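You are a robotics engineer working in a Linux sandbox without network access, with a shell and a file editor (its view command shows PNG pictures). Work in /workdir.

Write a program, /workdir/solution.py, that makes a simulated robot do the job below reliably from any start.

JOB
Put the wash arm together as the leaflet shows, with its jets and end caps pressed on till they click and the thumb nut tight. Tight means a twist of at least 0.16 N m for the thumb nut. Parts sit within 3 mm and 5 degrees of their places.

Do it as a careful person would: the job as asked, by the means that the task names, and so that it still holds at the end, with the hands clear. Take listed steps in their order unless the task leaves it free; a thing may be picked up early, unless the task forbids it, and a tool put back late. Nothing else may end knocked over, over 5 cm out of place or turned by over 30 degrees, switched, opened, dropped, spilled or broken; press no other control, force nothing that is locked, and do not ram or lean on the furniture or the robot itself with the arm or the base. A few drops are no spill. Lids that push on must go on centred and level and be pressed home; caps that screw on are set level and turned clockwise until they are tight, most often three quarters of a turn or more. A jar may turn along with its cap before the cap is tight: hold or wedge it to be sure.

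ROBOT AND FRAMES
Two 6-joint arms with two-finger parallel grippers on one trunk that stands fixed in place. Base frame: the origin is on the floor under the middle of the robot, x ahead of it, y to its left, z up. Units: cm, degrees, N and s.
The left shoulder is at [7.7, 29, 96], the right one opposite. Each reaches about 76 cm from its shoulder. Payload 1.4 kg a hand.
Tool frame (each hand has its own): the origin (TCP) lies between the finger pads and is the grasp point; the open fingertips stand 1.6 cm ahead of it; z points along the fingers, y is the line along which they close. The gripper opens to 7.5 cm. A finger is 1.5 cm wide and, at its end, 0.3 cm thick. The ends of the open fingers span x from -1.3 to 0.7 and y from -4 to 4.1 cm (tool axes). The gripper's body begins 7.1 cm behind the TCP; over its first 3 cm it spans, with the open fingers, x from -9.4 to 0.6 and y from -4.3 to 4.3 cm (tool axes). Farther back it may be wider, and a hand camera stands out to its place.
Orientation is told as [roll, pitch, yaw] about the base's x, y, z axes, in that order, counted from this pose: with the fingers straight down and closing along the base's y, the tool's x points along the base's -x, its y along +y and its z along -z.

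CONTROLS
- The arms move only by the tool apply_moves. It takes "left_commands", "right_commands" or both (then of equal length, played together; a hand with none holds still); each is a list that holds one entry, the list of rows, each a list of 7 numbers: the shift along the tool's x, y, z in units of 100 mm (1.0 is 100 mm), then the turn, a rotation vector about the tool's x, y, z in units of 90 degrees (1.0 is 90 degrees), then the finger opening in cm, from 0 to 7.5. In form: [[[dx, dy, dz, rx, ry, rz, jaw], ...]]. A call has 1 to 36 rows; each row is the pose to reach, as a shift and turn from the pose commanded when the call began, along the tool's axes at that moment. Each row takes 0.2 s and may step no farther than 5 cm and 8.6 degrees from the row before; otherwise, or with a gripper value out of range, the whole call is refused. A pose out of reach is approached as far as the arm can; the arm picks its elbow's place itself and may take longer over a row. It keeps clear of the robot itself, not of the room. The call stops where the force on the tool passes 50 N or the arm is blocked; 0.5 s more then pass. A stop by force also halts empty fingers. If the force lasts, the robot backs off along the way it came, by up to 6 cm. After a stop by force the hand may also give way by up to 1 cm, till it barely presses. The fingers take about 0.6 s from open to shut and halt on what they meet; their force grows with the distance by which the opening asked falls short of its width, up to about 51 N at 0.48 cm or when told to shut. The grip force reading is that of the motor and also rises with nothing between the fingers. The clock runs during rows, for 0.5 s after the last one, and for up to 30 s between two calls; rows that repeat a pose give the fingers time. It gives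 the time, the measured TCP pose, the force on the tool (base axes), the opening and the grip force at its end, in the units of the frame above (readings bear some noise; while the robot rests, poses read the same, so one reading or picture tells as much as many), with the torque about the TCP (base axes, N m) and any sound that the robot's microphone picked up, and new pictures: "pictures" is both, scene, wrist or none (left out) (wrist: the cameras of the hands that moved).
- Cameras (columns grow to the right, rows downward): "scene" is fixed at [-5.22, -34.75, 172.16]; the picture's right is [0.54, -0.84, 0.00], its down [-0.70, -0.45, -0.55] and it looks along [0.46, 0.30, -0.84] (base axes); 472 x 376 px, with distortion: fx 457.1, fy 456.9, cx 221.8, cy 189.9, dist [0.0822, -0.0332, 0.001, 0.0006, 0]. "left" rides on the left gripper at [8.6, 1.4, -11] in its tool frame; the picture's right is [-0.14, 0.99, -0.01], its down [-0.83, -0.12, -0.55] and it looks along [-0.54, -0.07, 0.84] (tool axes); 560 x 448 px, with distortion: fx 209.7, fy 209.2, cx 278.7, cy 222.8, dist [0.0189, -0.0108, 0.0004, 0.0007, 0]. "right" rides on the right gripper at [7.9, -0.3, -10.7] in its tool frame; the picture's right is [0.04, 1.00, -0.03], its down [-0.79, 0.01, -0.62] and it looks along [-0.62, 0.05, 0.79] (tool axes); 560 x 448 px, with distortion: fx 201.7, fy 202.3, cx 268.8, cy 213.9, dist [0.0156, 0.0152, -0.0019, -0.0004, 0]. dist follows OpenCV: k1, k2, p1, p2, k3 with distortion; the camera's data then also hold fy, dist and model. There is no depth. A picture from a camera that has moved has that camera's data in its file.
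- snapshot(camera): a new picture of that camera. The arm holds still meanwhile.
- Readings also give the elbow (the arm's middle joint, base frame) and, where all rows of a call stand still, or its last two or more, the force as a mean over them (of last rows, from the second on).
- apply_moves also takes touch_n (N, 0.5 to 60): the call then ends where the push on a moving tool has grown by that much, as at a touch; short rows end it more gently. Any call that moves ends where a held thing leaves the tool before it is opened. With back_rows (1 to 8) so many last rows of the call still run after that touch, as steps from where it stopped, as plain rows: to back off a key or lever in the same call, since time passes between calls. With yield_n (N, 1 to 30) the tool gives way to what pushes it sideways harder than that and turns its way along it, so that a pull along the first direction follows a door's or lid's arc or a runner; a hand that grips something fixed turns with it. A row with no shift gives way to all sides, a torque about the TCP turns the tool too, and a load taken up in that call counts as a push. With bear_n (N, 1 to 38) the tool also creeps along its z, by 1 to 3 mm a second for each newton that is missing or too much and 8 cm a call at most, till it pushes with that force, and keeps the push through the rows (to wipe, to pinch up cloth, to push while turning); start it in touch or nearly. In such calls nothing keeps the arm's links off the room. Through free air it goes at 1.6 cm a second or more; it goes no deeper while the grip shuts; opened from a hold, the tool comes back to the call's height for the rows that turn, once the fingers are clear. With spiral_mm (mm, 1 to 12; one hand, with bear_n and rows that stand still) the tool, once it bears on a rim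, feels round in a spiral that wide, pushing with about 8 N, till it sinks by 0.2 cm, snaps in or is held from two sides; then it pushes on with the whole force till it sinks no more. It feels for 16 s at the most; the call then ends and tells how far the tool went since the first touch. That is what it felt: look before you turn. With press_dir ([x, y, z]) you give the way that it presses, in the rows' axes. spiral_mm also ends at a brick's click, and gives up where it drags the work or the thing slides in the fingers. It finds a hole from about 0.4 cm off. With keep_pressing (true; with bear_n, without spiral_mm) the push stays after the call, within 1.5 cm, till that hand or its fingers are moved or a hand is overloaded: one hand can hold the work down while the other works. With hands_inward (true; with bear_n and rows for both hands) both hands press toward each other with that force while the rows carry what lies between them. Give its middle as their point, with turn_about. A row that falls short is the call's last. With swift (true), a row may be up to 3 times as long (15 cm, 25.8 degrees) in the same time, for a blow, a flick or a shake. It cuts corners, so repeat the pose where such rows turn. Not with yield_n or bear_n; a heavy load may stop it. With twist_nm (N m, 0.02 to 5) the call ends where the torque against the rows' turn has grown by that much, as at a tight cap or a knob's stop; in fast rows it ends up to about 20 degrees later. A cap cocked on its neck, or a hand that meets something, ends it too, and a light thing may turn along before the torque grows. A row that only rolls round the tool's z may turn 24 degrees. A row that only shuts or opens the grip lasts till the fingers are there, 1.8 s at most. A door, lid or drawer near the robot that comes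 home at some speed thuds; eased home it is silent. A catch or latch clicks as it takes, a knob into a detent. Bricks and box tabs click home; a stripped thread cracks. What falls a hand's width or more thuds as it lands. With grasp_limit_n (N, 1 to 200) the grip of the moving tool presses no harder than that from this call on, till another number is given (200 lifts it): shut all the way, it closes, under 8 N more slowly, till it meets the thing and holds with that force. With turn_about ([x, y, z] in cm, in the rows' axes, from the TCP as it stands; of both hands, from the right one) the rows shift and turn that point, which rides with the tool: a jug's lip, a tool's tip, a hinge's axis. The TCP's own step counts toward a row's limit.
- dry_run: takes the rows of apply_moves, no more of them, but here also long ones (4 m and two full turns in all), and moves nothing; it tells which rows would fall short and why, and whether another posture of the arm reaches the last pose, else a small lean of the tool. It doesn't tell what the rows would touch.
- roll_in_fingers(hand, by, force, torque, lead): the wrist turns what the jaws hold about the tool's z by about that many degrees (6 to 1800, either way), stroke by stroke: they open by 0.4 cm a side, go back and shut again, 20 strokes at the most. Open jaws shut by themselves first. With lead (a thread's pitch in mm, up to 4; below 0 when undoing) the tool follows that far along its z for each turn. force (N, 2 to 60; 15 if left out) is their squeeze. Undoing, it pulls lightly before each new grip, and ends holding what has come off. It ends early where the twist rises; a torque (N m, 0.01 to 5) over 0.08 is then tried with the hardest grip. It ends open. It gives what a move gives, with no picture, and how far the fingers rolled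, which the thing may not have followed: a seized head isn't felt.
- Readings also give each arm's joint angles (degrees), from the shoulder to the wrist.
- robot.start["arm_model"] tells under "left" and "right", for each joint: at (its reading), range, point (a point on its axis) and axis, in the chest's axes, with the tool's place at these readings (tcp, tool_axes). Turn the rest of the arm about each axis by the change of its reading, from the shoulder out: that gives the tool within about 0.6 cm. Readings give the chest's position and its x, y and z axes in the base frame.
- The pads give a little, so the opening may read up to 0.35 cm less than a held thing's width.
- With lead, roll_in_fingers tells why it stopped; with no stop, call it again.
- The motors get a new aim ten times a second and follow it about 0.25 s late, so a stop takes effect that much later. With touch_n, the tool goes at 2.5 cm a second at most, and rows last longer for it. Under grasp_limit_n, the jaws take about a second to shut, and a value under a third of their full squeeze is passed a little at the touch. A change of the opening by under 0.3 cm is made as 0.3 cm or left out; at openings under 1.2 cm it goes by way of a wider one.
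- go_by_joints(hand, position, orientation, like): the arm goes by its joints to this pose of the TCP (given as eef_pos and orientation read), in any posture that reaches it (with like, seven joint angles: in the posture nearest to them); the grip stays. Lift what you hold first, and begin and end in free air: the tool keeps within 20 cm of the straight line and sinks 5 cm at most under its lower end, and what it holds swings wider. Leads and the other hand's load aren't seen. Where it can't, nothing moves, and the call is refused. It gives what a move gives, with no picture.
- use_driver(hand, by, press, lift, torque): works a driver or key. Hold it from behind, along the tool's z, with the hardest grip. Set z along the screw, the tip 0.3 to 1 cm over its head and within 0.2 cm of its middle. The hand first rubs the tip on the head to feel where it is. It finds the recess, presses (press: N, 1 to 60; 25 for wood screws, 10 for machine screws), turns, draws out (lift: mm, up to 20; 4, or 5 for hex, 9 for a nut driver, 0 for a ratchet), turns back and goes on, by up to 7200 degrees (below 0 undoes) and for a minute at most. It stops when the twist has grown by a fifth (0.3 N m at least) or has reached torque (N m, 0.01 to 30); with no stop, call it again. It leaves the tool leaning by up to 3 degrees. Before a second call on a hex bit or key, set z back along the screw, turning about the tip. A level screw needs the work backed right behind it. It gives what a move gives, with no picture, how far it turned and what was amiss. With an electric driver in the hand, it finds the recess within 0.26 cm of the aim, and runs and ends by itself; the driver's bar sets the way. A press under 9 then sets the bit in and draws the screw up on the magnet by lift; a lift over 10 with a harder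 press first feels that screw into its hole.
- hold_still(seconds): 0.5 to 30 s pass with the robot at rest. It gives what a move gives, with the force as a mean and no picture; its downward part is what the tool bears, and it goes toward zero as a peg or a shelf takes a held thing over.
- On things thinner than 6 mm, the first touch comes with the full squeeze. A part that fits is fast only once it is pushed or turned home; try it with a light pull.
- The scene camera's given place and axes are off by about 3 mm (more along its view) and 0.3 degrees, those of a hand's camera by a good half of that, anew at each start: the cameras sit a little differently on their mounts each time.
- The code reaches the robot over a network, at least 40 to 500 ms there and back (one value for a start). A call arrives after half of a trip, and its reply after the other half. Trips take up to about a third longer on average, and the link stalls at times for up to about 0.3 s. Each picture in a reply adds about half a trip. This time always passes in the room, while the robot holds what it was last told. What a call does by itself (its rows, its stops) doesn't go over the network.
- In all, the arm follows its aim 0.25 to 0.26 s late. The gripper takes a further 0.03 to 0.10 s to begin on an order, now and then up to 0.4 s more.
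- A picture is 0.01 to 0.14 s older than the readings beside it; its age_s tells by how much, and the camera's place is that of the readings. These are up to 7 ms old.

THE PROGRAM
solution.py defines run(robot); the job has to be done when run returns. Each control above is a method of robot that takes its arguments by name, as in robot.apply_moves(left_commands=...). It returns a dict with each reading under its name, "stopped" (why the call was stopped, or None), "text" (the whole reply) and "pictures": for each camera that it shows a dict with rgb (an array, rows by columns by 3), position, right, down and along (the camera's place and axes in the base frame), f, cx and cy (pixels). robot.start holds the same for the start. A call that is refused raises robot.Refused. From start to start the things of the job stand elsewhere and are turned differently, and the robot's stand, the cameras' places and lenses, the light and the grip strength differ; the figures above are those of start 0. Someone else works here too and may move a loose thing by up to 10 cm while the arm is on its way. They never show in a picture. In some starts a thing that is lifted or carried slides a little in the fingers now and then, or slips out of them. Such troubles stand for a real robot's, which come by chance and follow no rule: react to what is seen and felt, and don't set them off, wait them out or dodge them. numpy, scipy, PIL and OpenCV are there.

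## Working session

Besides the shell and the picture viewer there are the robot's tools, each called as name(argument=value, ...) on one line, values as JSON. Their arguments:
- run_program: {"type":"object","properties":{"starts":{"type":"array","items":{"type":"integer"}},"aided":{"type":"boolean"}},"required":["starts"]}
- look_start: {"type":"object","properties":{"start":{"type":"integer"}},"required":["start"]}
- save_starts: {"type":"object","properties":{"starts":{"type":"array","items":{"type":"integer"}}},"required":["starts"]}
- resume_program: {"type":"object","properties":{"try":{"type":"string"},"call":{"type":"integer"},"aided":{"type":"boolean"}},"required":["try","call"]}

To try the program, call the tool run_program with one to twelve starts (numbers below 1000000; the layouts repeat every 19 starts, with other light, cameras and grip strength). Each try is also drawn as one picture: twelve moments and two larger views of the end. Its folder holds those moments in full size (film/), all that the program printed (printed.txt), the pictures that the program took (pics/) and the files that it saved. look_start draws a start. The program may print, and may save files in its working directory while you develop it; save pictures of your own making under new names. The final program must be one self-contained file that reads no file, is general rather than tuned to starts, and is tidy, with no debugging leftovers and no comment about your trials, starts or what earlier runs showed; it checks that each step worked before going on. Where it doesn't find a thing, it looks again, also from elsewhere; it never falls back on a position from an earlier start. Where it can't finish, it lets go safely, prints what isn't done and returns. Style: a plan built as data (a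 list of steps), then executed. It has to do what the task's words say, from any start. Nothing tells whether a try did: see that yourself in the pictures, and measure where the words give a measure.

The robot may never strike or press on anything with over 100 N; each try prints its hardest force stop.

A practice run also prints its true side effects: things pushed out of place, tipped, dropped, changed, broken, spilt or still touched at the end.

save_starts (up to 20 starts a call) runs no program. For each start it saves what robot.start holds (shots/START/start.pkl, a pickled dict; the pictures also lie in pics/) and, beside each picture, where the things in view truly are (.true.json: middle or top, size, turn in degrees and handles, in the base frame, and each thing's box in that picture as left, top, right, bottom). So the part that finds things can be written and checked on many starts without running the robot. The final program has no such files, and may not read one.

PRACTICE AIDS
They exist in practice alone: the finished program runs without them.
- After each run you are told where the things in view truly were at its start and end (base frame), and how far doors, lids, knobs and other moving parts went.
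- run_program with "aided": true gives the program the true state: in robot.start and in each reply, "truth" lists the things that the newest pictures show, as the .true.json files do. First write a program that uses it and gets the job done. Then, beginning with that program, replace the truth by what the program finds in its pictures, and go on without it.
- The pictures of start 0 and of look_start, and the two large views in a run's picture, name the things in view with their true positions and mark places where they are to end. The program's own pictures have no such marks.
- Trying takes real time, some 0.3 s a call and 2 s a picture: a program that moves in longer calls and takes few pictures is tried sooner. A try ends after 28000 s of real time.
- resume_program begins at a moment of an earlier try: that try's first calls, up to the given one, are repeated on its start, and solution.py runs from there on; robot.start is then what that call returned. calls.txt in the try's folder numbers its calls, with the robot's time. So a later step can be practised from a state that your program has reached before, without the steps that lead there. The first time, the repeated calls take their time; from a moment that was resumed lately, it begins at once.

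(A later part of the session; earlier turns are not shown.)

```bash
cd /workdir && cat src/6_arm.py src/7_plan.py
```

```text
# ---------------------------------------------------------------- moving an arm

PAD = np.array([0.0, 0.0, 1.15])    # where things are held, in tool axes
FINGERTIP = np.array([0.45, 0.0, 1.6])   # the lowest point of the shut, leaning fingers
HEADROOM = 3.6                      # of the pads over what they pass on their way


def stance(point, heading, lean):
    """The tool pose with the pads at a point and the fingers leaning toward a heading."""
    rotation = turn(UP * heading) @ turn([0, -lean, 0]) @ FINGERS_DOWN
    return pose(rotation, point - rotation @ PAD)


class Arm:
    """Moves one arm to poses in the table frame, against its joints' friction."""
    STIFFNESS = np.array([80.0, 80, 80, 10, 10, 10])                # N m / rad
    FRICTION = np.array([0.4, 1.1, 0.8, 0.6, 0.6, 0.6]) * DEG       # how far a joint trails

    def __init__(self, robot, side, world):
        self.robot, self.side, self.world = robot, side, world
        self.links = Linkage(side, robot.start, world.state)
        self.commanded, self.joints = self.links.read(robot.start)
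        picture = robot.start["pictures"][side]
        axes = Rotation.from_matrix(np.c_[picture["right"], picture["down"], picture["along"]])
        self.bracket = inverse(self.links.forward(self.joints)[0]) @ pose(axes.as_matrix(), picture["position"])
        self.width = self.jaw = min(robot.start[f"{side}_width"], 7.5)
        self.aim, self.droop = self.joints, np.zeros(6)
        self.reply, self.in_step, self.snapped = robot.start, False, False
        self.load = None

    def tool(self):
        return self.links.true(self.joints)[0]

    def pad(self):
        return apply(self.tool(), PAD)

    def mount(self):
        error = self.world.state[self.side, "mount"]
        return self.bracket @ pose(turn(error[3:]), error[:3])

    def azimuth(self, point):
        return bearing(point - self.links.base)

    def posture(self, goal, least_bend=28):
        """Joint angles for a pose, or None if the arm can't take it with its elbow bent."""
        azimuth = self.azimuth(goal[:3, 3])
        roll = wrap(heading_of(goal) - azimuth)
        joints = self.links.solve(goal, np.array([-azimuth, 0.7, 1.4, 0.8, 1.57, roll]))
        if joints is None or min(joints[2], joints[2] + self.world.state[self.side, "offsets"][2]) < least_bend * DEG:
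            return None
        low, high = self.links.limits.T
        return joints if (np.minimum(joints - low, high - joints) > 4 * DEG).all() else None

    def nearest(self, goal):
        """Joint angles for a pose, drawn in toward the shoulder as far as need be."""
        inward = -direction(self.azimuth(goal[:3, 3]))
        for pull in np.arange(0, 25, 0.7):
            joints = self.posture(shifted(goal, inward * pull))
            if joints is not None:
                return joints
        raise Trouble(f"the {self.side} hand can't reach a place")

    def note(self, reply):
        before, (measured, self.joints) = self.joints, self.links.read(reply)
        self.reply, self.width = reply, reply[f"{self.side}_width"]
        self.snapped |= any(word in str(reply.get("heard")) for word in ("snap", "click"))
        kept = np.exp(-0.01 - length(self.joints - before) / 0.8)
        self.world.state.fade((self.side, "field"), kept, Linkage.FIELD)
        self.world.state.fade((self.side, "play"), 0.995 * np.exp(-abs(self.joints - before)[0] / 0.02), Linkage.PLAY)
        if reply["stopped"] or "out of reach" in reply["text"]:
            self.commanded, self.aim, self.in_step = measured, self.joints, False
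            raise Trouble(reply["stopped"] or f"the {self.side} hand fell short")

    def play(self, postures, look=False):
        """Goes through a list of joint angles; with look, gives the view at their end."""
        poses = [self.commanded]
        for joints in postures:
            last, step = poses[-1], difference(self.links.forward(joints)[0], poses[-1])
            count = int(max(length(step[:3]) / 3.5, length(step[3:]) / (7.5 * DEG))) + 1
            poses += [pose(turn(step[3:] * k / count) @ last[:3, :3], last[:3, 3] + step[:3] * k / count)
                      for k in range(1, count + 1)]
        for first in range(1, len(poses), 36):
            part = poses[first:first + 36]
            steps = [inverse(self.commanded) @ goal for goal in part]
            rows = [np.r_[step[:3, 3] / 10, turn_vector(step[:3, :3]) / (90 * DEG), self.jaw].tolist()
                    for step in steps]
            pictures = "wrist" if look and part[-1] is poses[-1] else "none"
            reply = self.robot.apply_moves(**{f"{self.side}_commands": [rows]}, pictures=pictures)
            self.commanded, self.aim = part[-1], postures[-1]
            self.note(reply)
        return self.world.look(self, self.reply["pictures"][self.side]) if look else None

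    def grip(self, opening, look=False):
        self.jaw = float(np.clip(opening, 0, 7.5))
        return self.play([self.aim] * 4, look)

    def jump(self, goal):
        """Goes to a pose by the joints, which also tells anew what pose is commanded."""
        self.aim = self.nearest(goal)
        tool = self.links.forward(self.aim)[0]
        angles = Rotation.from_matrix(tool[:3, :3] @ FINGERS_DOWN).as_euler("xyz", degrees=True)
        reply = self.robot.go_by_joints(hand=self.side, position=tool[:3, 3].tolist(), orientation=angles.tolist())
        self.commanded, self.in_step = tool, True
        self.note(reply)

    def shaken(self, postures, strength=1.0):
        """The postures with a small tremble that keeps the joints from sticking."""
        swing = (-1.0) ** np.arange(1, len(postures) + 1) * strength
        return list(np.array(postures) + np.outer(swing, self.FRICTION * [1, 1, -1, 1, 1, 1]))

    def settle(self, goal, look=True, rows=3):
        """Goes to a nearby pose and lets the tremble die away there."""
        joints = self.nearest(goal) - self.droop
        way = [self.aim + (joints - self.aim) * min(k / rows, 1) for k in range(1, rows + 12)]
        return self.play(self.shaken(way, np.minimum(np.arange(len(way))[::-1] / 6, 1.7)), look)

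    def hover(self, goal):
        """Settles at a pose in free air, and learns how far the joints droop there."""
        view = self.settle(goal)
        self.droop += 0.3 * np.clip(self.joints - self.aim - self.droop, -self.FRICTION, self.FRICTION)
        return view

    def rise(self, height, look=False):
        """Goes straight up by a height, slowly at first."""
        start = self.tool()
        lifts = [lift for lift in (0.2, 0.5, 0.9, 1.4, 2.0, 2.8, 3.8, 5.0, 6.5) if lift < height]
        way = self.shaken([self.nearest(shifted(start, UP * lift)) for lift in lifts])
        return self.play(way + [self.nearest(shifted(start, UP * height))] * (1 + look), look)

    def travel(self, goal, look=False):
        """Goes over everything to a pose, swinging sideways at the nearer of the two ends."""
        if not self.in_step:
            self.play([self.nearest(self.overhead(self.tool(), 6))])
            self.jump(self.tool())
        start = self.tool()
        corners = [apply(start, PAD), apply(goal, PAD)]
        near, far = sorted(corners, key=lambda corner: corner[0])
        if far[0] > near[0] + 3 and abs(far[1] - near[1]) > 8:
            corners.insert(1, np.r_[max(near[0], min(far[0], 38)), far[1:]])
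        run = np.r_[0, np.cumsum(length(np.diff(corners, axis=0)) + 1e-6)]
        spin = difference(goal, start)[3:]
        way = []
        for share in np.linspace(0, 1, int(run[-1] / 3) + 2):
            rotation = turn(spin * share) @ start[:3, :3]
            point = [np.interp(share * run[-1], run, axis) for axis in np.transpose(corners)]
            way.append(self.overhead(pose(rotation, point - rotation @ PAD)))
        return self.play([self.nearest(step) for step in way + [goal] * (1 + look)], look)

    def overhead(self, tool, extra=0.0):
        """A pose, raised if need be to clear whatever stands near it."""
        posts, pad = self.world.posts(), apply(tool, PAD)
        width = 5 + 13 * bool(self.load and self.load.name in BODIES)
        tops = posts[:, 2] - np.maximum(length(posts[:, :2] - pad[:2]) - posts[:, 3] - width, 0)
        return shifted(tool, UP * max(max(tops.max(), 2.4) + HEADROOM + extra - pad[2], 0))

    def look(self):
        return self.world.look(self, self.robot.snapshot(camera=self.side)["pictures"][self.side])

    def nudge(self, point, shift):
        """Moves a point that rides with the tool a little sideways, by the wrist alone."""
        tool, jacobian = self.links.true(self.joints)
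        slopes = (jacobian[:3] + np.cross(jacobian[3:].T, point - tool[:3, 3]).T)[:2, 3:5]
        change = np.linalg.solve(slopes, shift[:2])
        aim, pulse = self.aim.copy(), np.zeros(6)
        aim[3:5], pulse[3:5] = self.joints[3:5] + change, np.clip(2 * change, -0.4 * DEG, 0.4 * DEG)
        self.play([aim + pulse, aim])

    def swing(self, point):
        """How a point that rides with the tool moves as the shoulder alone turns."""
        tool, jacobian = self.links.true(self.joints)
        return jacobian[:3, 1] + np.cross(jacobian[3:, 1], point - tool[:3, 3])

    def loaded(self, joints, force, twist=0.0):
        """What to command for the tool to bear down, and twist clockwise, at these joint angles."""
        jacobian = self.links.true(joints)[1]
        return joints - (jacobian[2] * force / 100 + jacobian[5] * twist) / self.STIFFNESS

    def lower(self, point, depth):
        """Brings a point that rides with the tool down by the shoulder alone."""
        angle = depth / -self.swing(point)[2] + 0.7 * self.FRICTION[1]
        last = self.aim.copy()
        last[1] = self.joints[1] - self.droop[1] + angle
        self.play([self.aim + (last - self.aim) * share for share in (0.3, 0.5, 0.65, 0.8, 0.9, 1)])

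    def bear(self, force, look=False):
        """Presses straight down with a force, which is brought on evenly."""
        last = self.loaded(self.joints - self.droop, force)
        return self.play([self.aim + (last - self.aim) * k / 6 for k in range(1, 7)], look)

    def release(self, opening):
        """Eases off any force, then opens the fingers."""
        for _ in range(2):
            self.bear(0)
        self.grip(opening)
# ---------------------------------------------------------------- choosing a grasp

GRASP_HEIGHTS = {"wash jet": 0.9, "wide jet": 0.9, "end cap": 0.95, "bearing sleeve": 1.3,
                 "rinse arm": 0.95, "thrust ring": 0.8, "thumb nut": 1.2}
JAW_ROOM = 1.4                      # how much wider than a part the fingers open
LEANS = np.array([14, 18, 22, 26, 31, 37]) * DEG


@dataclass(frozen=True, order=True)
class Approach:
    """A way for a hand to stand at a place, and how awkward it is."""
    cost: float
    heading: float = 0.0


def gripper_points(arm, opening):
    """Points all over the fingers, the gripper's body and the camera, in tool axes."""
    points = [arm.mount()[:3, 3] + corner for corner in itertools.product((-2.4, -0.8, 0.8, 2.4), repeat=3)]
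    points += itertools.product(np.linspace(-9.4, 0.6, 6), np.linspace(-4.3, 4.3, 6), [-7.1])
    for z in (1.6, 1.2, 0.7, 0.1, -0.6, -1.4, -2.4, -3.4, -4.4, -5.4):
        back, front, thickness = (np.interp(-z, -FINGER[:, 0], column) for column in FINGER.T[1:])
        points += [(x, side * (opening / 2 + y), z) for x in np.linspace(back, front, 7)
                   for y in (0, thickness + 0.1) for side in (-1, 1)]
    return np.array(points)


def crowding(points, posts):
    """A cost that grows as points come near the things that stand on the table."""
    beside = length(points[:, None, :2] - posts[:, :2]) - posts[:, 3]
    room = np.maximum(beside, points[:, 2:] - posts[:, 2]).min(0)
    return np.square(np.maximum(0.45 + 0.05 * posts[:, 2] - room, 0) / 0.5).sum()


def approach(arm, point, lean, opening, posts, headings=None, facing=None):
    """The least awkward way for an arm to bring its pads to a point at a given lean."""
    azimuth, best = arm.azimuth(point), Approach(np.inf)
    body = gripper_points(arm, opening)
    posts = posts[(length(posts[:, :2] - point[:2]) < 20) & (posts[:, 2] > point[2] - 0.7)]
    options = []
    for heading in azimuth + np.arange(-75, 76, 15) * DEG if headings is None else headings:
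        aside = wrap(heading - azimuth)
        wrist = point - direction(heading) * 25.5 * np.sin(lean - 10 * DEG)
        if 17 < length((wrist - arm.links.base)[:2]) < 55 and abs(aside) < 110 * DEG:
            cost = (aside / (65 * DEG)) ** 2 + crowding(apply(stance(point, heading, lean), body), posts)
            cost += 0 if facing is None else 2.5 * np.sin(heading - facing) ** 4
            options.append(Approach(cost, heading))
    for option in sorted(options):
        if option.cost < best.cost:
            joints = arm.posture(stance(point, option.heading, lean), least_bend=34)
            if joints is not None:
                stretch = max(60 * DEG - joints[2], 0) / (16 * DEG)
                best = min(best, Approach(option.cost + stretch ** 2, option.heading))
    return best
```

```bash
cd /workdir && cat src/8_job.py; cat dev/hook.py; cat build.py
```

```text
# ---------------------------------------------------------------- the job

@dataclass(frozen=True)
class Step:
    """One part of the leaflet: what goes on, by what means, and where along and above the wash arm."""
    part: str
    means: str
    along: float
    height: float

    @property
    def mark(self):
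        return self.part, self.along, self.height


PLAN = [
    *(Step("wash jet", "click_on", along, DECK) for along in (4.8, 7.4, 10.0, -4.8, -7.4, -10.0)),
    *(Step("wide jet", "click_on", along, DECK) for along in (12.6, -12.6)),
    *(Step("end cap", "click_on", along, DECK) for along in (15.6, -15.6)),
    Step("bearing sleeve", "slide_on", 0.0, HUB_TOP),
    Step("rinse arm", "slide_on", 0.0, 4.4),
    Step("thrust ring", "slide_on", 0.0, 5.9),
    Step("thumb nut", "screw_on", 0.0, SHAFT_TOP),
]
ATTEMPTS = 6
FIRST_LOOKS = [(36, 18), (44, 12), (47, 26), (38, 2), (50, 8), (36, -6), (44, -4), (32, 10)]
LOOKS = [(-14, 26), (-3, 30), (-10, 14), (-13, 36), (-23, 27), (4, 22)]     # from the hub, on either side


class Job:
    """Carries out the steps of the plan."""

    def __init__(self, robot):
        self.robot, self.world = robot, World(robot.start)
        self.arms = self.left, self.right = [Arm(robot, side, self.world) for side in ("left", "right")]
        self.working = set(self.arms)

    @property
    def wash_arm(self):
        return next(iter(self.world.named("wash arm")), None)

    def seat(self, step, height=None):
        return self.world.point(self.wash_arm, step.along, step.height if height is None else height)

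    def width_of(self, name):
        return 2 * SHAPES[name].radius * self.world.scale

    # ------------------------------------------------------------ looking

    def park(self, arm):
        """Draws an arm back to its own side, clear of the work and of the other arm."""
        outward = np.sign(arm.links.base[1])
        room = self.world.point(self.wash_arm)[1] * outward + 15 if self.wash_arm else -6
        azimuth = outward * np.arcsin(np.clip(room / 22, -0.42, 0.42))
        arm.travel(stance(arm.links.base + 22 * direction(azimuth) + 22 * UP, azimuth, 0))
        self.working.discard(arm)

    def use(self, arm):
        for other in self.working - {arm}:
            self.park(other)
        self.working = {arm}

    def look_at(self, arm, spot):
        self.use(arm)
        offset = np.r_[spot[:2], 0] - arm.links.base
        reach, azimuth = np.clip(length(offset), 28, 48), bearing(offset)
        arm.jaw = 0.0
        arm.travel(stance(arm.links.base + reach * direction(azimuth) + 17 * UP, azimuth, 16 * DEG), look=True)

    def count(self, name):
        return sum(thing.trust > 1.2 for thing in self.world.named(name))

    def search(self, wanted, looks):
        """Looks over the table until the wanted numbers of parts are known."""
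        for arm in sorted(self.arms, key=lambda arm: arm not in self.working):
            for ahead, aside in looks:
                if any(self.count(name) < number for name, number in wanted.items()):
                    self.look_at(arm, self.world.point(self.wash_arm) + [ahead, aside * np.sign(arm.links.base[1]), 0])

    def survey(self):
        for arm in self.arms:
            self.world.look(arm, self.robot.start["pictures"][arm.side])
        for spot in FIRST_LOOKS * 2:
            if self.wash_arm is None:
                self.look_at(self.left if spot[1] > 0 else self.right, spot)
        if self.wash_arm is None:
            raise Trouble("the wash arm was not found")
        self.look_at(self.left, self.world.point(self.wash_arm))
        wanted = {step.part: sum(other.part == step.part for other in PLAN) for step in PLAN}
        self.search(wanted, LOOKS[:3])
        self.search(wanted, LOOKS[3:])

    # ------------------------------------------------------------ fetching

    def to_part(self, arm, part, lean):
        headings = None
        if part.name == "rinse arm":
            headings = self.world.place(part)[3] + np.array([-15, 0, 15, 165, 180, 195]) * DEG
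        point = self.world.point(part, 0, GRASP_HEIGHTS[part.name])
        return approach(arm, point, lean, self.width_of(part.name) + JAW_ROOM, self.world.posts(part), headings)

    def to_seat(self, arm, step, lean):
        point, posts = self.seat(step, step.height + GRASP_HEIGHTS[step.part]), self.world.posts()
        posts = posts[length(posts[:, :2] - point[:2]) > 0.5]
        return approach(arm, point, lean, self.width_of(step.part) + 0.6, posts,
                        facing=self.world.place(self.wash_arm)[3] - np.pi / 2)

    def fetch(self, step):
        """Picks up a part for a step, by way of the table and the other hand if that is easier."""
        for relays in range(3):
            self.search({step.part: 1}, LOOKS)
            ways = [(arm, lean) for arm in self.arms for lean in LEANS]
            taking = {(arm, lean, part): self.to_part(arm, part, lean).cost + ((lean - LEANS[0]) / (14 * DEG)) ** 2
                      for arm, lean in ways for part in self.world.named(step.part) if part.trust > 1.2}
            fitting = {(arm, lean): self.to_seat(arm, step, lean).cost + ((lean - LEANS[0]) / (9 * DEG)) ** 2 * bool(step.along)
                       for arm, lean in ways}
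            by_relay = min(taking.values(), default=np.inf) + min(fitting.values()) + 2.5
            if by_relay == np.inf:
                raise Trouble(f"no {step.part} was found within reach")
            arm, lean, part = min(taking, key=lambda way: taking[way] + fitting[way[:2]])
            direct = taking[arm, lean, part] + fitting[arm, lean]
            if direct < by_relay + 5 * relays or step.part == "rinse arm":
                self.pick(arm, lean, part)
                return arm, self.to_seat(arm, step, lean).heading
            arm, lean, part = min(taking, key=taking.get)
            self.pick(arm, lean, part)
            self.hand_over(arm, lean, *min(fitting, key=fitting.get))
        raise Trouble(f"no hand can bring the {step.part} to its place")

    def pick(self, arm, lean, part):
        world, width = self.world, self.width_of(part.name)
        self.use(arm)
        heading = self.to_part(arm, part, lean).heading

        def grasp_point():
            if part not in world.things or part.marks[0] not in part.seen:
                raise Trouble(f"the {part.name} isn't where it was")
            return world.point(part, 0, GRASP_HEIGHTS[part.name])

        arm.jaw = width + JAW_ROOM
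        expected = world.point(part, 0, GRASP_HEIGHTS[part.name])
        arm.travel(stance(expected + 4.5 * UP, heading, lean), look=True)
        if length((grasp_point() - arm.pad())[:2]) > 1.2:
            heading = self.to_part(arm, part, lean).heading
            arm.travel(stance(grasp_point() + 4.5 * UP, heading, lean), look=True)
        arm.hover(stance(grasp_point() + 2.0 * UP, heading, lean))
        for _ in range(3):
            arm.hover(stance(grasp_point(), heading, lean))
            if length(grasp_point() - arm.pad()) < 0.2:
                break
        world.state.loosen(part, [0.15, 0.15, 0, 0.02])
        arm.grip(0)
        world.state.observe(lambda: apply(inverse(arm.tool()), world.point(part, 0, GRASP_HEIGHTS[part.name]))[1],
                            arm.links.keys + [part], 0.0, 0.03)
        arm.look()
        if abs(arm.width + 0.11 - width) > 0.3 or part not in world.things:
            raise Trouble(f"the fingers didn't close on the {part.name}")
        world.attach(part, arm)
        arm.rise(4.0)
        self.check_load(arm)

    def check_load(self, arm):
        part = arm.load
        if arm.width < self.width_of(part.name) - 0.6:
            self.world.detach(part)
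            self.world.remove(part)
            raise Trouble(f"the {part.name} slipped out of the fingers")

    def hand_over(self, arm, lean, taker, takers_lean):
        """Stands the held part on a bare spot of the table that the taker reaches well."""
        world, part, hub = self.world, arm.load, self.world.point(self.wash_arm)
        spots = [hub + [ahead, aside, 0] for ahead in range(-13, 0, 2) for aside in range(-16, 17, 2)]
        spots = [spot for spot in spots if min(world.gap(t, spot) for t in world.things if t is not part) > 4.5]

        def remoteness(spot):
            return sum(max(length(spot - hand.links.base) - 38 - slant / (2.3 * DEG), 0) ** 2 / 50
                       for hand, slant in ((arm, lean), (taker, takers_lean))) + length(spot - hub) / 30

        spot = min(spots, key=remoteness)
        view = arm.travel(world.carrying(part, spot + 6 * UP, arm.azimuth(spot)), look=True)
        self.check_load(arm)
        spot = min(spots, key=lambda spot: remoteness(spot) + view.roughness(spot))
        arm.travel(world.carrying(part, spot + 2.5 * UP, arm.azimuth(spot)))
        arm.hover(world.carrying(part, spot + 0.5 * UP, arm.azimuth(spot)))
        self.check_load(arm)
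        arm.lower(world.point(part), world.point(part)[2] + 0.4)
        world.detach(part)
        world.state.loosen(part, [0.1, 0.1, 0.3, 0])
        part.level = 0.0
        world.state.observe(lambda: world.state[part][2], [part], part.level, 0.02)
        arm.release(self.width_of(part.name) + 2 * JAW_ROOM)
        arm.rise(4.5, look=True)

    # ------------------------------------------------------------ fitting

    def shake_up(self):
        """Allows for the wash arm having been pushed a little."""
        self.world.state.loosen(self.wash_arm, [0.12, 0.12, 0, 0.6 * DEG])

    def line_up(self, arm, heading, mouth):
        """Holds the part just over a point, so that the shoulder alone brings it down on it."""
        world, part = self.world, arm.load
        looked = True
        for tries in range(20):
            self.check_load(arm)
            foot = world.point(part)
            arc = arm.swing(foot)
            gap = foot[2] - mouth()[2]
            miss = mouth() - foot + arc / arc[2] * gap
            if not 0.2 < gap < 0.9 or length(miss) > 0.5:
                looked = arm.hover(world.carrying(part, mouth() + arc / arc[2] * 0.55, heading()))
            elif length(miss) > 0.05 + 0.005 * tries:
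                looked = arm.nudge(foot, miss)
            elif looked:
                break
            else:
                looked = arm.look()
        return world.point(part)[2] - mouth()[2]

    def carry_to(self, arm, heading, mouth):
        """Brings the held part over a point of the wash arm, and follows that if it has been moved."""
        for height in (2.5, 2.5, 7, 12, 2.5, 2.5):
            arm.travel(self.world.carrying(arm.load, mouth() + height * UP, heading()), look=True)
            self.check_load(arm)
            in_sight = len(self.wash_arm.seen) >= 2
            if in_sight and length(self.world.point(arm.load) - mouth() - 2.5 * UP) < 2:
                return
        raise Trouble("the wash arm isn't where it was")

    def click_on(self, step, arm, heading):
        world, part = self.world, arm.load

        def mouth():
            return self.seat(step, NIPPLE_TOP)

        self.carry_to(arm, lambda: heading, mouth)
        for _ in range(5):
            gap = self.line_up(arm, lambda: heading, mouth)
            arm.snapped = False
            arm.lower(world.point(part), gap + 0.6)
            self.shake_up()
            arm.bear(5, look=True)
            off = world.point(part) - mouth()
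            if off[2] < -0.17 and length(off[:2]) < 0.4:
                break
            arm.rise(1.5, look=True)
        else:
            raise Trouble(f"the {step.part} doesn't find its seat")
        for force in (14, 21, 28):
            if not arm.snapped:
                arm.bear(force)
        self.leave(step, arm)
        for force in (36, 46, 46):
            if not arm.snapped:
                self.press_home(step, arm, heading, force)
        if not arm.snapped:
            print(f"no click was heard from a {step.part}")

    def leave(self, step, arm):
        """Lets go of a fitted part, which from now on counts as a mark of the wash arm."""
        part = arm.load
        self.world.detach(part)
        self.world.remove(part)
        if step.along:
            self.wash_arm.marks = [mark for mark in self.wash_arm.marks if mark[1] != step.along] + [step.mark]
        self.shake_up()
        arm.release(self.width_of(step.part) + (0.6 if step.along else JAW_ROOM))
        arm.rise(2.5 if step.along else self.seat(step, SPINDLE_TOP)[2] + 2.5 - arm.pad()[2], look=True)

    def press_home(self, step, arm, heading, force):
        """Presses on a part's top with the shut fingertips."""
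        rotation = arm.tool()[:3, :3]

        def above(height):
            top = self.seat(step, step.height + SHAPES[step.part].height)
            return pose(rotation, top + height * UP - rotation @ FINGERTIP)

        arm.grip(0)
        arm.hover(above(0.7))
        for _ in range(3):
            tip = apply(arm.tool(), FINGERTIP)
            arc, miss = arm.swing(tip), apply(above(0.15), FINGERTIP) - tip
            gap = -miss[2]
            miss += arc / arc[2] * gap
            if length(miss) < 0.1:
                break
            arm.nudge(tip, miss)
        arm.lower(tip, gap + 0.2)
        for share in (0.15, 0.55, 0.8, 1.0):
            if not arm.snapped:
                arm.bear(share * force)
        self.shake_up()
        arm.release(0)
        arm.rise(2.0, look=True)

    def slide_on(self, step, arm, heading):
        world, part = self.world, arm.load

        def mouth():
            return self.seat(step, SPINDLE_TOP)

        def crosswise():
            askew = wrap(world.place(self.wash_arm)[3] + np.pi / 2 - world.place(part)[3], np.pi)
            return heading_of(arm.tool()) + askew if step.part == "rinse arm" else heading

        self.carry_to(arm, crosswise, mouth)
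        for _ in range(5):
            gap = self.line_up(arm, crosswise, mouth)
            arm.lower(world.point(part), gap + 0.4)
            for height in (SHAFT_TOP + 0.4, SHAFT_TOP - 1.0, step.height - 0.2):
                self.shake_up()
                arm.settle(world.carrying(part, self.seat(step, height), crosswise()), rows=8)
                if world.point(part)[2] > self.seat(step, max(height, step.height))[2] + 0.6:
                    break
            else:
                break
            arm.rise(mouth()[2] + 1.5 - world.point(part)[2], look=True)
        else:
            raise Trouble(f"the {step.part} doesn't go down the spindle")
        arm.bear(6, look=True)
        self.leave(step, arm)

    def screw_on(self, step, arm, heading):
        raise Trouble("not written")

    # ------------------------------------------------------------ the whole

    def recover(self):
        """Gets the working hand free and clear after a mishap."""
        for arm in self.working:
            if arm.load is None:
                arm.grip(max(arm.jaw, arm.width + 1))
            arm.rise(4.0, look=True)
            if arm.load:
                self.hand_over(arm, LEANS[2], arm, LEANS[0])

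    def do(self, step):
        for _ in range(ATTEMPTS):
            try:
                return getattr(self, step.means)(step, *self.fetch(step))
            except Trouble as trouble:
                print(f"{step.part}: {trouble}; trying again")
                self.recover()
        raise Trouble(f"the {step.part} could not be fitted")


def run(robot):
    job, steps = Job(robot), list(PLAN)
    try:
        job.survey()
        while steps:
            job.do(steps[0])
            steps.pop(0)
    except Trouble as trouble:
        print(f"Stopped: {trouble}. Not fitted: {', '.join(step.part for step in steps)}.")
    for arm in list(job.working):
        job.park(arm)
# ======== dev hook
import sys as _sys, os as _os, pickle as _pk, time as _time, traceback as _tb
_sys.path.insert(0,'/workdir/dev')
np.set_printoptions(suppress=True,linewidth=200,precision=2)
_LOG=[];_G=dict(n=0,truth=[],job=None,t=0,calls=0)
_print=print
def print(*a):
    with open('trace.txt','a') as f: _print(*a,file=f)
    if str(a[0]).startswith(('END','Stopped','Traceback')): _print(str(a[0])[-500:])
def _pack(r):
    r=dict(r);r['pictures']={k:{**p,'rgb':cv2.imencode('.png',p['rgb'])[1]} for k,p in (r.get('pictures') or {}).items()};return r
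class _Rob:
    def __init__(s,r): s.r=r;s.start=r.start;s.Refused=r.Refused
    def __getattr__(s,n):
        def f(**k):
            r=getattr(s.r,n)(**k);_LOG.append((n,k,_pack(r)));_G['t']=r.get('t',_G['t']);_G['calls']+=1
            if r.get('pictures') and 'truth' in r: _G['truth']=r['truth']
            if r.get('heard'): print('   HEARD',r['heard'],'call',_G['calls'])
            if r.get('stopped') or 'out of reach' in r['text']: print('   STOP',r.get('stopped'),'call',_G['calls'],[l for l in r['text'].split('\n') if not l.startswith(('left_','right_','chest','t:'))][:3])
            return r
        return f
def _short(a):
    if isinstance(a,Arm): return a.side[0].upper()
    if isinstance(a,Thing): return a.name+(str(_G['job'].world.point(a).round(1)) if a in _G['job'].world.things else '')
    if isinstance(a,Step): return f'{a.part}@{a.along}'
    if isinstance(a,float): return '%.0f'%(a/DEG)
    return '' if callable(a) else str(a)
def _trace(cls,n):
    f=getattr(cls,n)
    def g(s,*a,**k):
        print(f"[{_G['calls']} {_G['t']:.0f}s]",n,*map(_short,a));return f(s,*a,**k)
    setattr(cls,n,g)
for _n in 'pick hand_over click_on slide_on screw_on press_home leave recover stand_up straighten'.split():
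    if hasattr(Job,_n): _trace(Job,_n)
_look=World.look
def _rel(p,c,a): d=np.array(p)-c;u=direction(a%np.pi);return np.array([d@u,d@np.cross(UP,u),d[2]])
def _look2(W,arm,pic):
    v=_look(W,arm,pic);_G['n']+=1;im=pic['rgb'][...,::-1].copy()
    for t in W.things:
        for m in t.marks:
            if t.holder not in(None,arm): continue
            p=v.project(W.centre(t,m));c=(0,255,0) if m in t.seen else (0,0,255) if m in t.missed else (0,255,255)
            cv2.circle(im,tuple(np.int32(np.clip(p,-99,999)*8)),10,c,-1,cv2.LINE_AA,3)
    fr=[f.name for f in _tb.extract_stack() if hasattr(Job,f.name) or hasattr(Arm,f.name)];fr=[f for f in fr if f not in('play','do','fetch','settle')][-2:]
    cv2.putText(im,f"{_G['n']} {'.'.join(fr)}",(4,16),0,.5,(255,0,255));cv2.imwrite(f"dbg/{_G['n']:03d}.jpg",im,[1,92])
    w=next(iter(W.named('wash arm')),None);s=f"  #{_G['n']} c{_G['calls']} {arm.side[0]} {'.'.join(fr)} pad{arm.pad()} w{arm.width:.2f}"
    if w: s+=f" wash {len(w.seen)}/{len(w.missed)}"
    o=[t for t in W.things if t is not w];s+=f" parts {sum(len(t.seen) for t in o)}/{sum(len(t.missed) for t in o)}"
    if arm.load and w:
        L=arm.load;pl=W.place(w);e=_rel(W.point(L),pl[:3],pl[3]);s+=f" load {len(L.seen)}/{len(L.missed)} in{apply(L.grip,W.state[L][:3])} rel{e}"
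        T=_G['truth'];tw=[t for t in T if t['name']=='wash arm'];tl=[t for t in T if t['name']==L.name]
        if tw and tl:
            tw=tw[0];tl=min(tl,key=lambda t:length(np.array(t['centre'][:2])-W.point(L)[:2]))
            s+=f" TRUE{_rel(np.r_[tl['centre'][:2],tl['centre'][2]-tl['size'][2]/2],np.r_[tw['centre'][:2],tw['foot_top_z'][0]],tw['yaw']*DEG)} tilt {tl['tilt']}"
    elif 'pick' in fr and o:
        t=min(o,key=lambda t:length(W.point(t)-arm.pad()));s+=f" off{arm.pad()-W.point(t,0,GRASP_HEIGHTS.get(t.name,0))} {len(t.seen)}/{len(t.missed)}"
    print(s);return v
World.look=_look2
class _P(_pk.Pickler):
    def persistent_id(s,o):
        if isinstance(o,_Rob): return 'robot'
        if isinstance(o,type) and globals().get(o.__name__) is o and o.__module__==Job.__module__: return o.__name__
class _U(_pk.Unpickler):
    def persistent_load(s,k): return _G['robot'] if k=='robot' else globals()[k]
_do=Job.do
def _do2(s,step):
    k=PLAN.index(step);print(f"=== STEP {k} {_short(step)} call {_G['calls']} t {_G['t']:.0f} scale {s.world.scale:.3f}")
    with open(f'dbg/step{k}.pkl','wb') as f: _P(f).dump((s,_G['calls'],_G['n']))
    return _do(s,step)
Job.do=_do2
_init=Job.__init__
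def _init2(s,robot):
    _G['job']=s
    if RESUME:
        j,_G['calls'],_G['n']=_U(open(f'/workdir/runs/{RESUME[0]}/dbg/step{RESUME[1]}.pkl','rb')).load();s.__dict__.update(j.__dict__);Job.survey=lambda s:None
        Job.do=lambda s,step:_do2(s,step) if PLAN.index(step)>=RESUME[1] else None
    else: _init(s,robot)
Job.__init__=_init2
_run=run;RESUME=None
def run(robot):
    _os.makedirs('dbg',exist_ok=True);open('trace.txt','w');_G['robot']=r=_Rob(robot);_G['truth']=robot.start.get('truth',[]);t0=_time.time()
    try: _run(r)
    except Exception: print(_tb.format_exc())
    finally:
        _pk.dump((_pack(robot.start),_LOG),open('log.pkl','wb'));print(f"END calls {_G['calls']} pics {_G['n']} t {_G['t']:.0f} real {_time.time()-t0:.0f} cpu {_time.process_time():.0f}")
import glob,sys
s='\n\n'.join(open(f).read().rstrip('\n')+'\n' for f in sorted(glob.glob('/workdir/src/*.py')))
open('/workdir/dev/sol.py','w').write(s)
if 'lib' not in sys.argv:
    if 'dev' in sys.argv: s+='\n\n'+open('/workdir/dev/hook.py').read()+'\n'+'\n'.join(a for a in sys.argv[2:])+'\n'
    open('/workdir/solution.py','w').write(s)
```

```bash
cd /workdir && ls dev data runs; cat dev/e2.py; echo ------; cat dev/e3.py; echo ------; cat dev/fake.py; echo -----; cat dev/x_nut.py; echo ----; cat dev/x_nonut.py; cat dev/g.py
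```

```text
data:
B.pkl
anch_010_start1000.pkl
anch_010_start1001.pkl
anch_010_start1002.pkl
anch_010_start1003.pkl
anch_010_start1004.pkl
anch_010_start1005.pkl
anch_010_start1009.pkl
anch_010_start1010.pkl
anch_010_start1011.pkl
anch_010_start1012.pkl
anch_010_start1013.pkl
anch_010_start1015.pkl
anch_011_start7.pkl
anch_015_start11.pkl
anch_015_start17.pkl
anch_015_start2.pkl
anch_015_start3.pkl
anch_015_start8.pkl

dev:
__pycache__
a1.py
a2.py
a3.py
a4.py
a5.py
a6.py
a7.py
a8.py
a9.py
b1.py
b2.py
b3.py
b4.py
c1.py
c2.py
c3.py
c4.py
c5.py
c6.py
d1.py
d2.py
e1.py
e2.py
e3.py
fake.py
g.py
hook.py
kin.py
lay.py
leaf2.py
plot.py
sfm.py
sol.py
vis.py
x_j.py
x_nonut.py
x_nut.py

runs:
002_start0
003_start0
005_start11
005_start14
005_start7
006_start14
007_start14
008_start13
008_start7
010_start1000
010_start1001
010_start1002
010_start1003
010_start1004
010_start1005
010_start1009
010_start1010
010_start1011
010_start1012
010_start1013
010_start1015
011_start7
012_start7
013_start7
014_start7
015_start11
015_start14
015_start17
015_start2
015_start3
015_start8
# linear-Gaussian batch with ARD over error-model features
import sys,pickle,glob
from sol import *
import scipy.linalg as sl
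np.set_printoptions(suppress=True,linewidth=200,precision=2)
def frames(L,q):
    c=np.eye(4);F=[pose(np.eye(3),L.pivots[0])]
    for k,(a,p,t) in enumerate(zip(L.axes,L.pivots,q-L.zero)):
        R=turn(a*t);c=c@pose(R,p-R@p);F.append(c.copy())
    return F
def feats(L,o,P):
    q=o['q'];T,J=L.forward(q+P['offsets']);T0,J0=L.forward(q);f={}
    F=frames(L,q);Z=frames(L,np.array([0,0,np.pi/2,0,np.pi/2,0]));piv=[L.pivots[0]]+[apply(F[k+1],L.pivots[k+1]) for k in range(5)]+[T0[:3,3]]
    qm=np.array([0.4*np.sign(L.base[1]),.6,1.4,.6,1.57,0])
    for j in range(6):
        f[f'off{j}']=J[:,j]*DEG;f[f'gain{j}']=J[:,j]*(q-qm)[j]*DEG;f[f'curv{j}']=J[:,j]*(q-qm)[j]**2*DEG
        f[f'dir{j}']=J[:,j]*np.clip(o['step'][j]/(2*DEG),-1,1)*DEG
    for j in(1,2,3,4):
        for nm,p in(('e',piv[2]),('w',piv[3]),('t',apply(T0,[-2,0,-13]))):
            if (j,nm) in((1,'e'),(1,'w'),(1,'t'),(2,'w'),(2,'t'),(3,'t'),(4,'t')): f[f'sag{j}{nm}']=J[:,j]*np.cross(J0[3:,j],p-piv[j])[2]/40*DEG
    for k in range(7):
        R=F[k][:3,:3]@Z[k][:3,:3].T
        for a in range(3):
            f[f'T{k}{"xyz"[a]}']=np.r_[R[:,a],0,0,0]
            f[f'R{k}{"xyz"[a]}']=np.r_[np.cross(R[:,a],T0[:3,3]-piv[k]),R[:,a]]*DEG
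    return f,T,J
def build(fn):
    st,z0,S,P,O=pickle.load(open(fn,'rb'));W=World(st);LL={s:Linkage(s,st,W.state) for s in P};cols={};rows=[];y=[]
    O=[o for o in O if len(o['M'])>=2 and o['missed']<=len(o['M']) and o['F'][2]<4];K=[]
    for o in O:
        if all(length(o['q']-k['q'])>.06 or k['s']!=o['s'] for k in K): K.append(o)
    for i,o in enumerate(K):
        s=o['s'];L=LL[s];v=o['view'];f,T,J=feats(L,o,P[s]);tool=shifted(o['tool'],UP*z0)
        def px(d=np.zeros(6),m=np.zeros(6),l=np.zeros(4),sc=0):
            v.pose=pose(turn(d[3:])@tool[:3,:3],tool[:3,3]+d[:3])@o['bracket']@pose(turn(m[3:]),m[:3])
            return (v.project([p0[:3]+l[:3]+UP*z0+(S+sc)*(direction(p0[3]+l[3])*mk[1]+UP*(mk[2]+SHAPES[mk[0]].centre)) for _,p0,mk,_,_ in o['M']])/sg).ravel()
        sg=np.array([m[4] for m in o['M']])[:,None]*.7;p=px();D=lambda k,n:np.array([(px(**{k:e*1e-5})-p)/1e-5 for e in np.eye(n)]).T
        H,G,Lm=D('d',6),D('m',6),D('l',4);r=(np.array([m[3] for m in o['M']])/sg).ravel()-p+H@(difference(tool,T)+J@P[s]['offsets'])
        c={(k,s):H@x for k,x in f.items()}
        for a in range(6):
            c['mT' if a<3 else 'mR',s,a]=G[:,a]*(1 if a<3 else DEG);c[f'w{a}',i]=H@J[:,a]*DEG;c['wT' if a<3 else 'wR',i,a]=H[:,a]*(1 if a<3 else DEG)
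            if o['start']: c[f'start{a}',i]=H@J[:,a]*DEG
        c['scale',]=(px(sc=1e-5)-p)/1e-3;c['table',]=H[:,2]
        for key in {m[0] for m in o['M']}:
            mk=np.repeat([m[0]==key for m in o['M']],2)
            for a in range(4): c[['lxy','lxy','lz','la'][a],key,a]=Lm[:,a]*mk*(1 if a<3 else DEG)
        rows.append(c);y.append(r)
        for k in c: cols.setdefault(k,len(cols))
    A=np.zeros((sum(map(len,y)),len(cols)));n=0
    for c,r in zip(rows,y):
        for k,x in c.items(): A[n:n+len(r),cols[k]]=x
        n+=len(r)
    return A,np.concatenate(y),list(cols)
def ard(B,use,it=40):
    names=sorted({k[0] for b in B for k in b[2] if use(k[0])});v={n:3. if n[:3]=='off' else .1 for n in names};Wt=[np.ones(len(b[1])) for b in B]
    for t in range(it):
        num={n:1e-9 for n in names};den={n:1e-6 for n in names};ll=0;X=[];rs=[]
        for (A,y,c),w in zip(B,Wt):
            I=[i for i,k in enumerate(c) if k[0] in v];sd=np.array([v[c[i][0]] for i in I]);a=A[:,I]*sd*w[:,None];yw=y*w
            ch=sl.cho_factor(a.T@a+np.eye(len(I)));C=sl.cho_solve(ch,np.eye(len(I)));x=C@(a.T@yw);r=(yw-a@x)/w
            ll+=-.5*(5*np.log(1+r**2/4).sum()+x@x)-np.log(np.diag(ch[0])).sum();w[:]=np.sqrt(1.25/(1+r**2/4));rs.append(r)
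            for i,xi,ci,s in zip(I,x,np.diag(C),sd): num[c[i][0]]+=(xi*s)**2;den[c[i][0]]+=1-ci
            X.append({c[i]:xi*s for i,xi,s in zip(I,x,sd)})
        v={n:max(np.sqrt(num[n]/den[n]),1e-3) if den[n]>1e-3 else 1e-4 for n in names};v['table']=.03
    mean=lambda n:np.mean([x for d in X for k,x in d.items() if k[0]==n])
    print('LL %.0f medres %.2f'%(ll,np.median(abs(np.concatenate(rs)))),' '.join(f'{n}={v[n]:.2f}'+(f'({mean(n):+.2f})' if abs(mean(n))>.4*v[n] else '') for n in names if v[n]>.008 and den[n]>.5),flush=True);return X
BASE=lambda n:n[0] in'wml' or n[:3] in('off','sca','tab')
if __name__=='__main__':
    B=[build(f) for f in sorted(glob.glob('/workdir/data/anch_*'))];pickle.dump(B,open('/workdir/data/B.pkl','wb'));print([b[0].shape for b in B])
    ard(B,BASE,12);ard(B,lambda n:BASE(n) or n in('sag1t','sag2t','T0x','T0y','T0z','R0x','R0y'),12);ard(B,lambda n:True)
------
from e2 import *
B=pickle.load(open('/workdir/data/B.pkl','rb'))
N=['off0','off3','off4','off5','T0x','T0y','T0z','R0x','R0y','sag1w','sag3t','dir0']
X=ard(B,lambda n:BASE(n) or n in N+['sag4t','curv1'],25)
M=np.array([[[x[n,s] for n in N] for s in('left','right')] for x in X]);print(N)
for f,m in zip(sorted(glob.glob('/workdir/data/anch_*')),M): print(f[-8:-4],' '.join('%5.2f'%a for a in m[0]),'|',' '.join('%5.2f'%a for a in m[1]))
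print('LRcorr',np.array([np.corrcoef(M[:,0,k],M[:,1,k])[0,1] for k in range(len(N))]));print('mean',M.mean(0));print('sd',M.std(0));print(np.corrcoef(M.reshape(-1,len(N)).T).round(1))
------
# replay a logged try through the current solution.py (commands are ignored)
import sys,pickle,os,cv2,importlib.util
sys.path.insert(0,'/workdir/dev')
def unpack(r):
    r=dict(r);r['pictures']={k:{**p,'rgb':cv2.imdecode(p['rgb'],1)} for k,p in r['pictures'].items()};return r
class Replay:
    class Refused(Exception): pass
    def __init__(s,d):
        st,s.L=pickle.load(open(f'/workdir/runs/{d}/log.pkl','rb'));s.start=unpack(st);s.i=0
    def __getattr__(s,n):
        def f(**k):
            m,_,r=s.L[s.i];s.i+=1;assert m==n,(m,n,s.i);return unpack(r)
        return f
def load(fn='/workdir/solution.py'):
    sp=importlib.util.spec_from_file_location('solution',fn);m=importlib.util.module_from_spec(sp);sys.modules['solution']=m;sp.loader.exec_module(m);return m
if __name__=='__main__':
    os.makedirs('/tmp/rp',exist_ok=True);os.chdir('/tmp/rp');load(*sys.argv[2:]).run(Replay(sys.argv[1]))
-----
def _screw(self, step, arm, heading):
    world, part = self.world, arm.load
    az=arm.azimuth(self.seat(step));H=[h for h in az+np.arange(60,-61,-10)*DEG if arm.posture(world.carrying(part,self.seat(step),h),32) is not None]
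    print('H',np.array(H)/DEG)
    mouth=lambda:self.seat(step,SPINDLE_TOP)
    self.carry_to(arm,lambda:H[0],mouth);gap=self.line_up(arm,lambda:H[0],mouth);arm.lower(world.point(part),gap+.4)
    arm.settle(world.carrying(part,self.seat(step,7.6),H[0]));arm.bear(6,look=True);arm.bear(12,look=True)
    def rep():
        T={t['name']:t for t in _G['truth']};r=arm.reply
        print('  N h %.0f'%(heading_of(arm.tool())/DEG),'M',r[arm.side+'_moment'],'F',r[arm.side+'_force'],'lag %.2f'%((arm.joints-arm.aim)[5]/DEG),'w',arm.width,[(T[n]['centre'],T[n]['yaw'],T[n]['tilt']) if n=='thumb nut' else T[n]['yaw'] for n in('thumb nut','thrust ring','rinse arm','wash arm') if n in T])
    rep()
    for k in range(7):
        foot=world.point(part)
        for i,h in enumerate(H[1:]):
            arm.play([arm.loaded(arm.nearest(world.carrying(part,foot,h))-arm.droop,12)],look=i%3==2)
            if i%3==2: rep()
        foot=world.point(part);arm.release(5.2);foot=world.point(part)
        arm.play(arm.shaken([arm.nearest(world.carrying(part,foot,h))-arm.droop for h in np.linspace(H[-1],H[0],20)]))
        self.shake_up();arm.settle(world.carrying(part,np.r_[self.seat(step)[:2],foot[2]],H[0]),look=False);arm.grip(0);arm.bear(12)
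    self.leave(step,arm)
Job.screw_on=_screw
----
def _do(s,step,f=_do):
    if step.part!='thumb nut': f(s,step)
import sys,cv2,glob;sys.path.insert(0,'/workdir/dev')
from plot import grid
# g.py cols zoom run:n,n,n run:n ...   zoom>1 crops round the fingertips
ims=[];z=float(sys.argv[2])
for a in sys.argv[3:]:
    r,ns=a.split(':');d=glob.glob(f'/workdir/runs/*{r}')
    for n in ns.split(','):
        im=cv2.imread(f'{sorted(d)[-1]}/dbg/{int(n):03d}.jpg')
        if z>1: im=cv2.resize(cv2.getRectSubPix(im,(int(420/z),int(330/z)),(276,200)),(420,330),interpolation=cv2.INTER_CUBIC);cv2.putText(im,r+':'+n,(4,16),0,.5,(255,0,255))
        elif z<1: im=cv2.resize(im,None,fx=z,fy=z,interpolation=cv2.INTER_AREA)
        ims.append(im)
grid(ims,int(sys.argv[1]))
```

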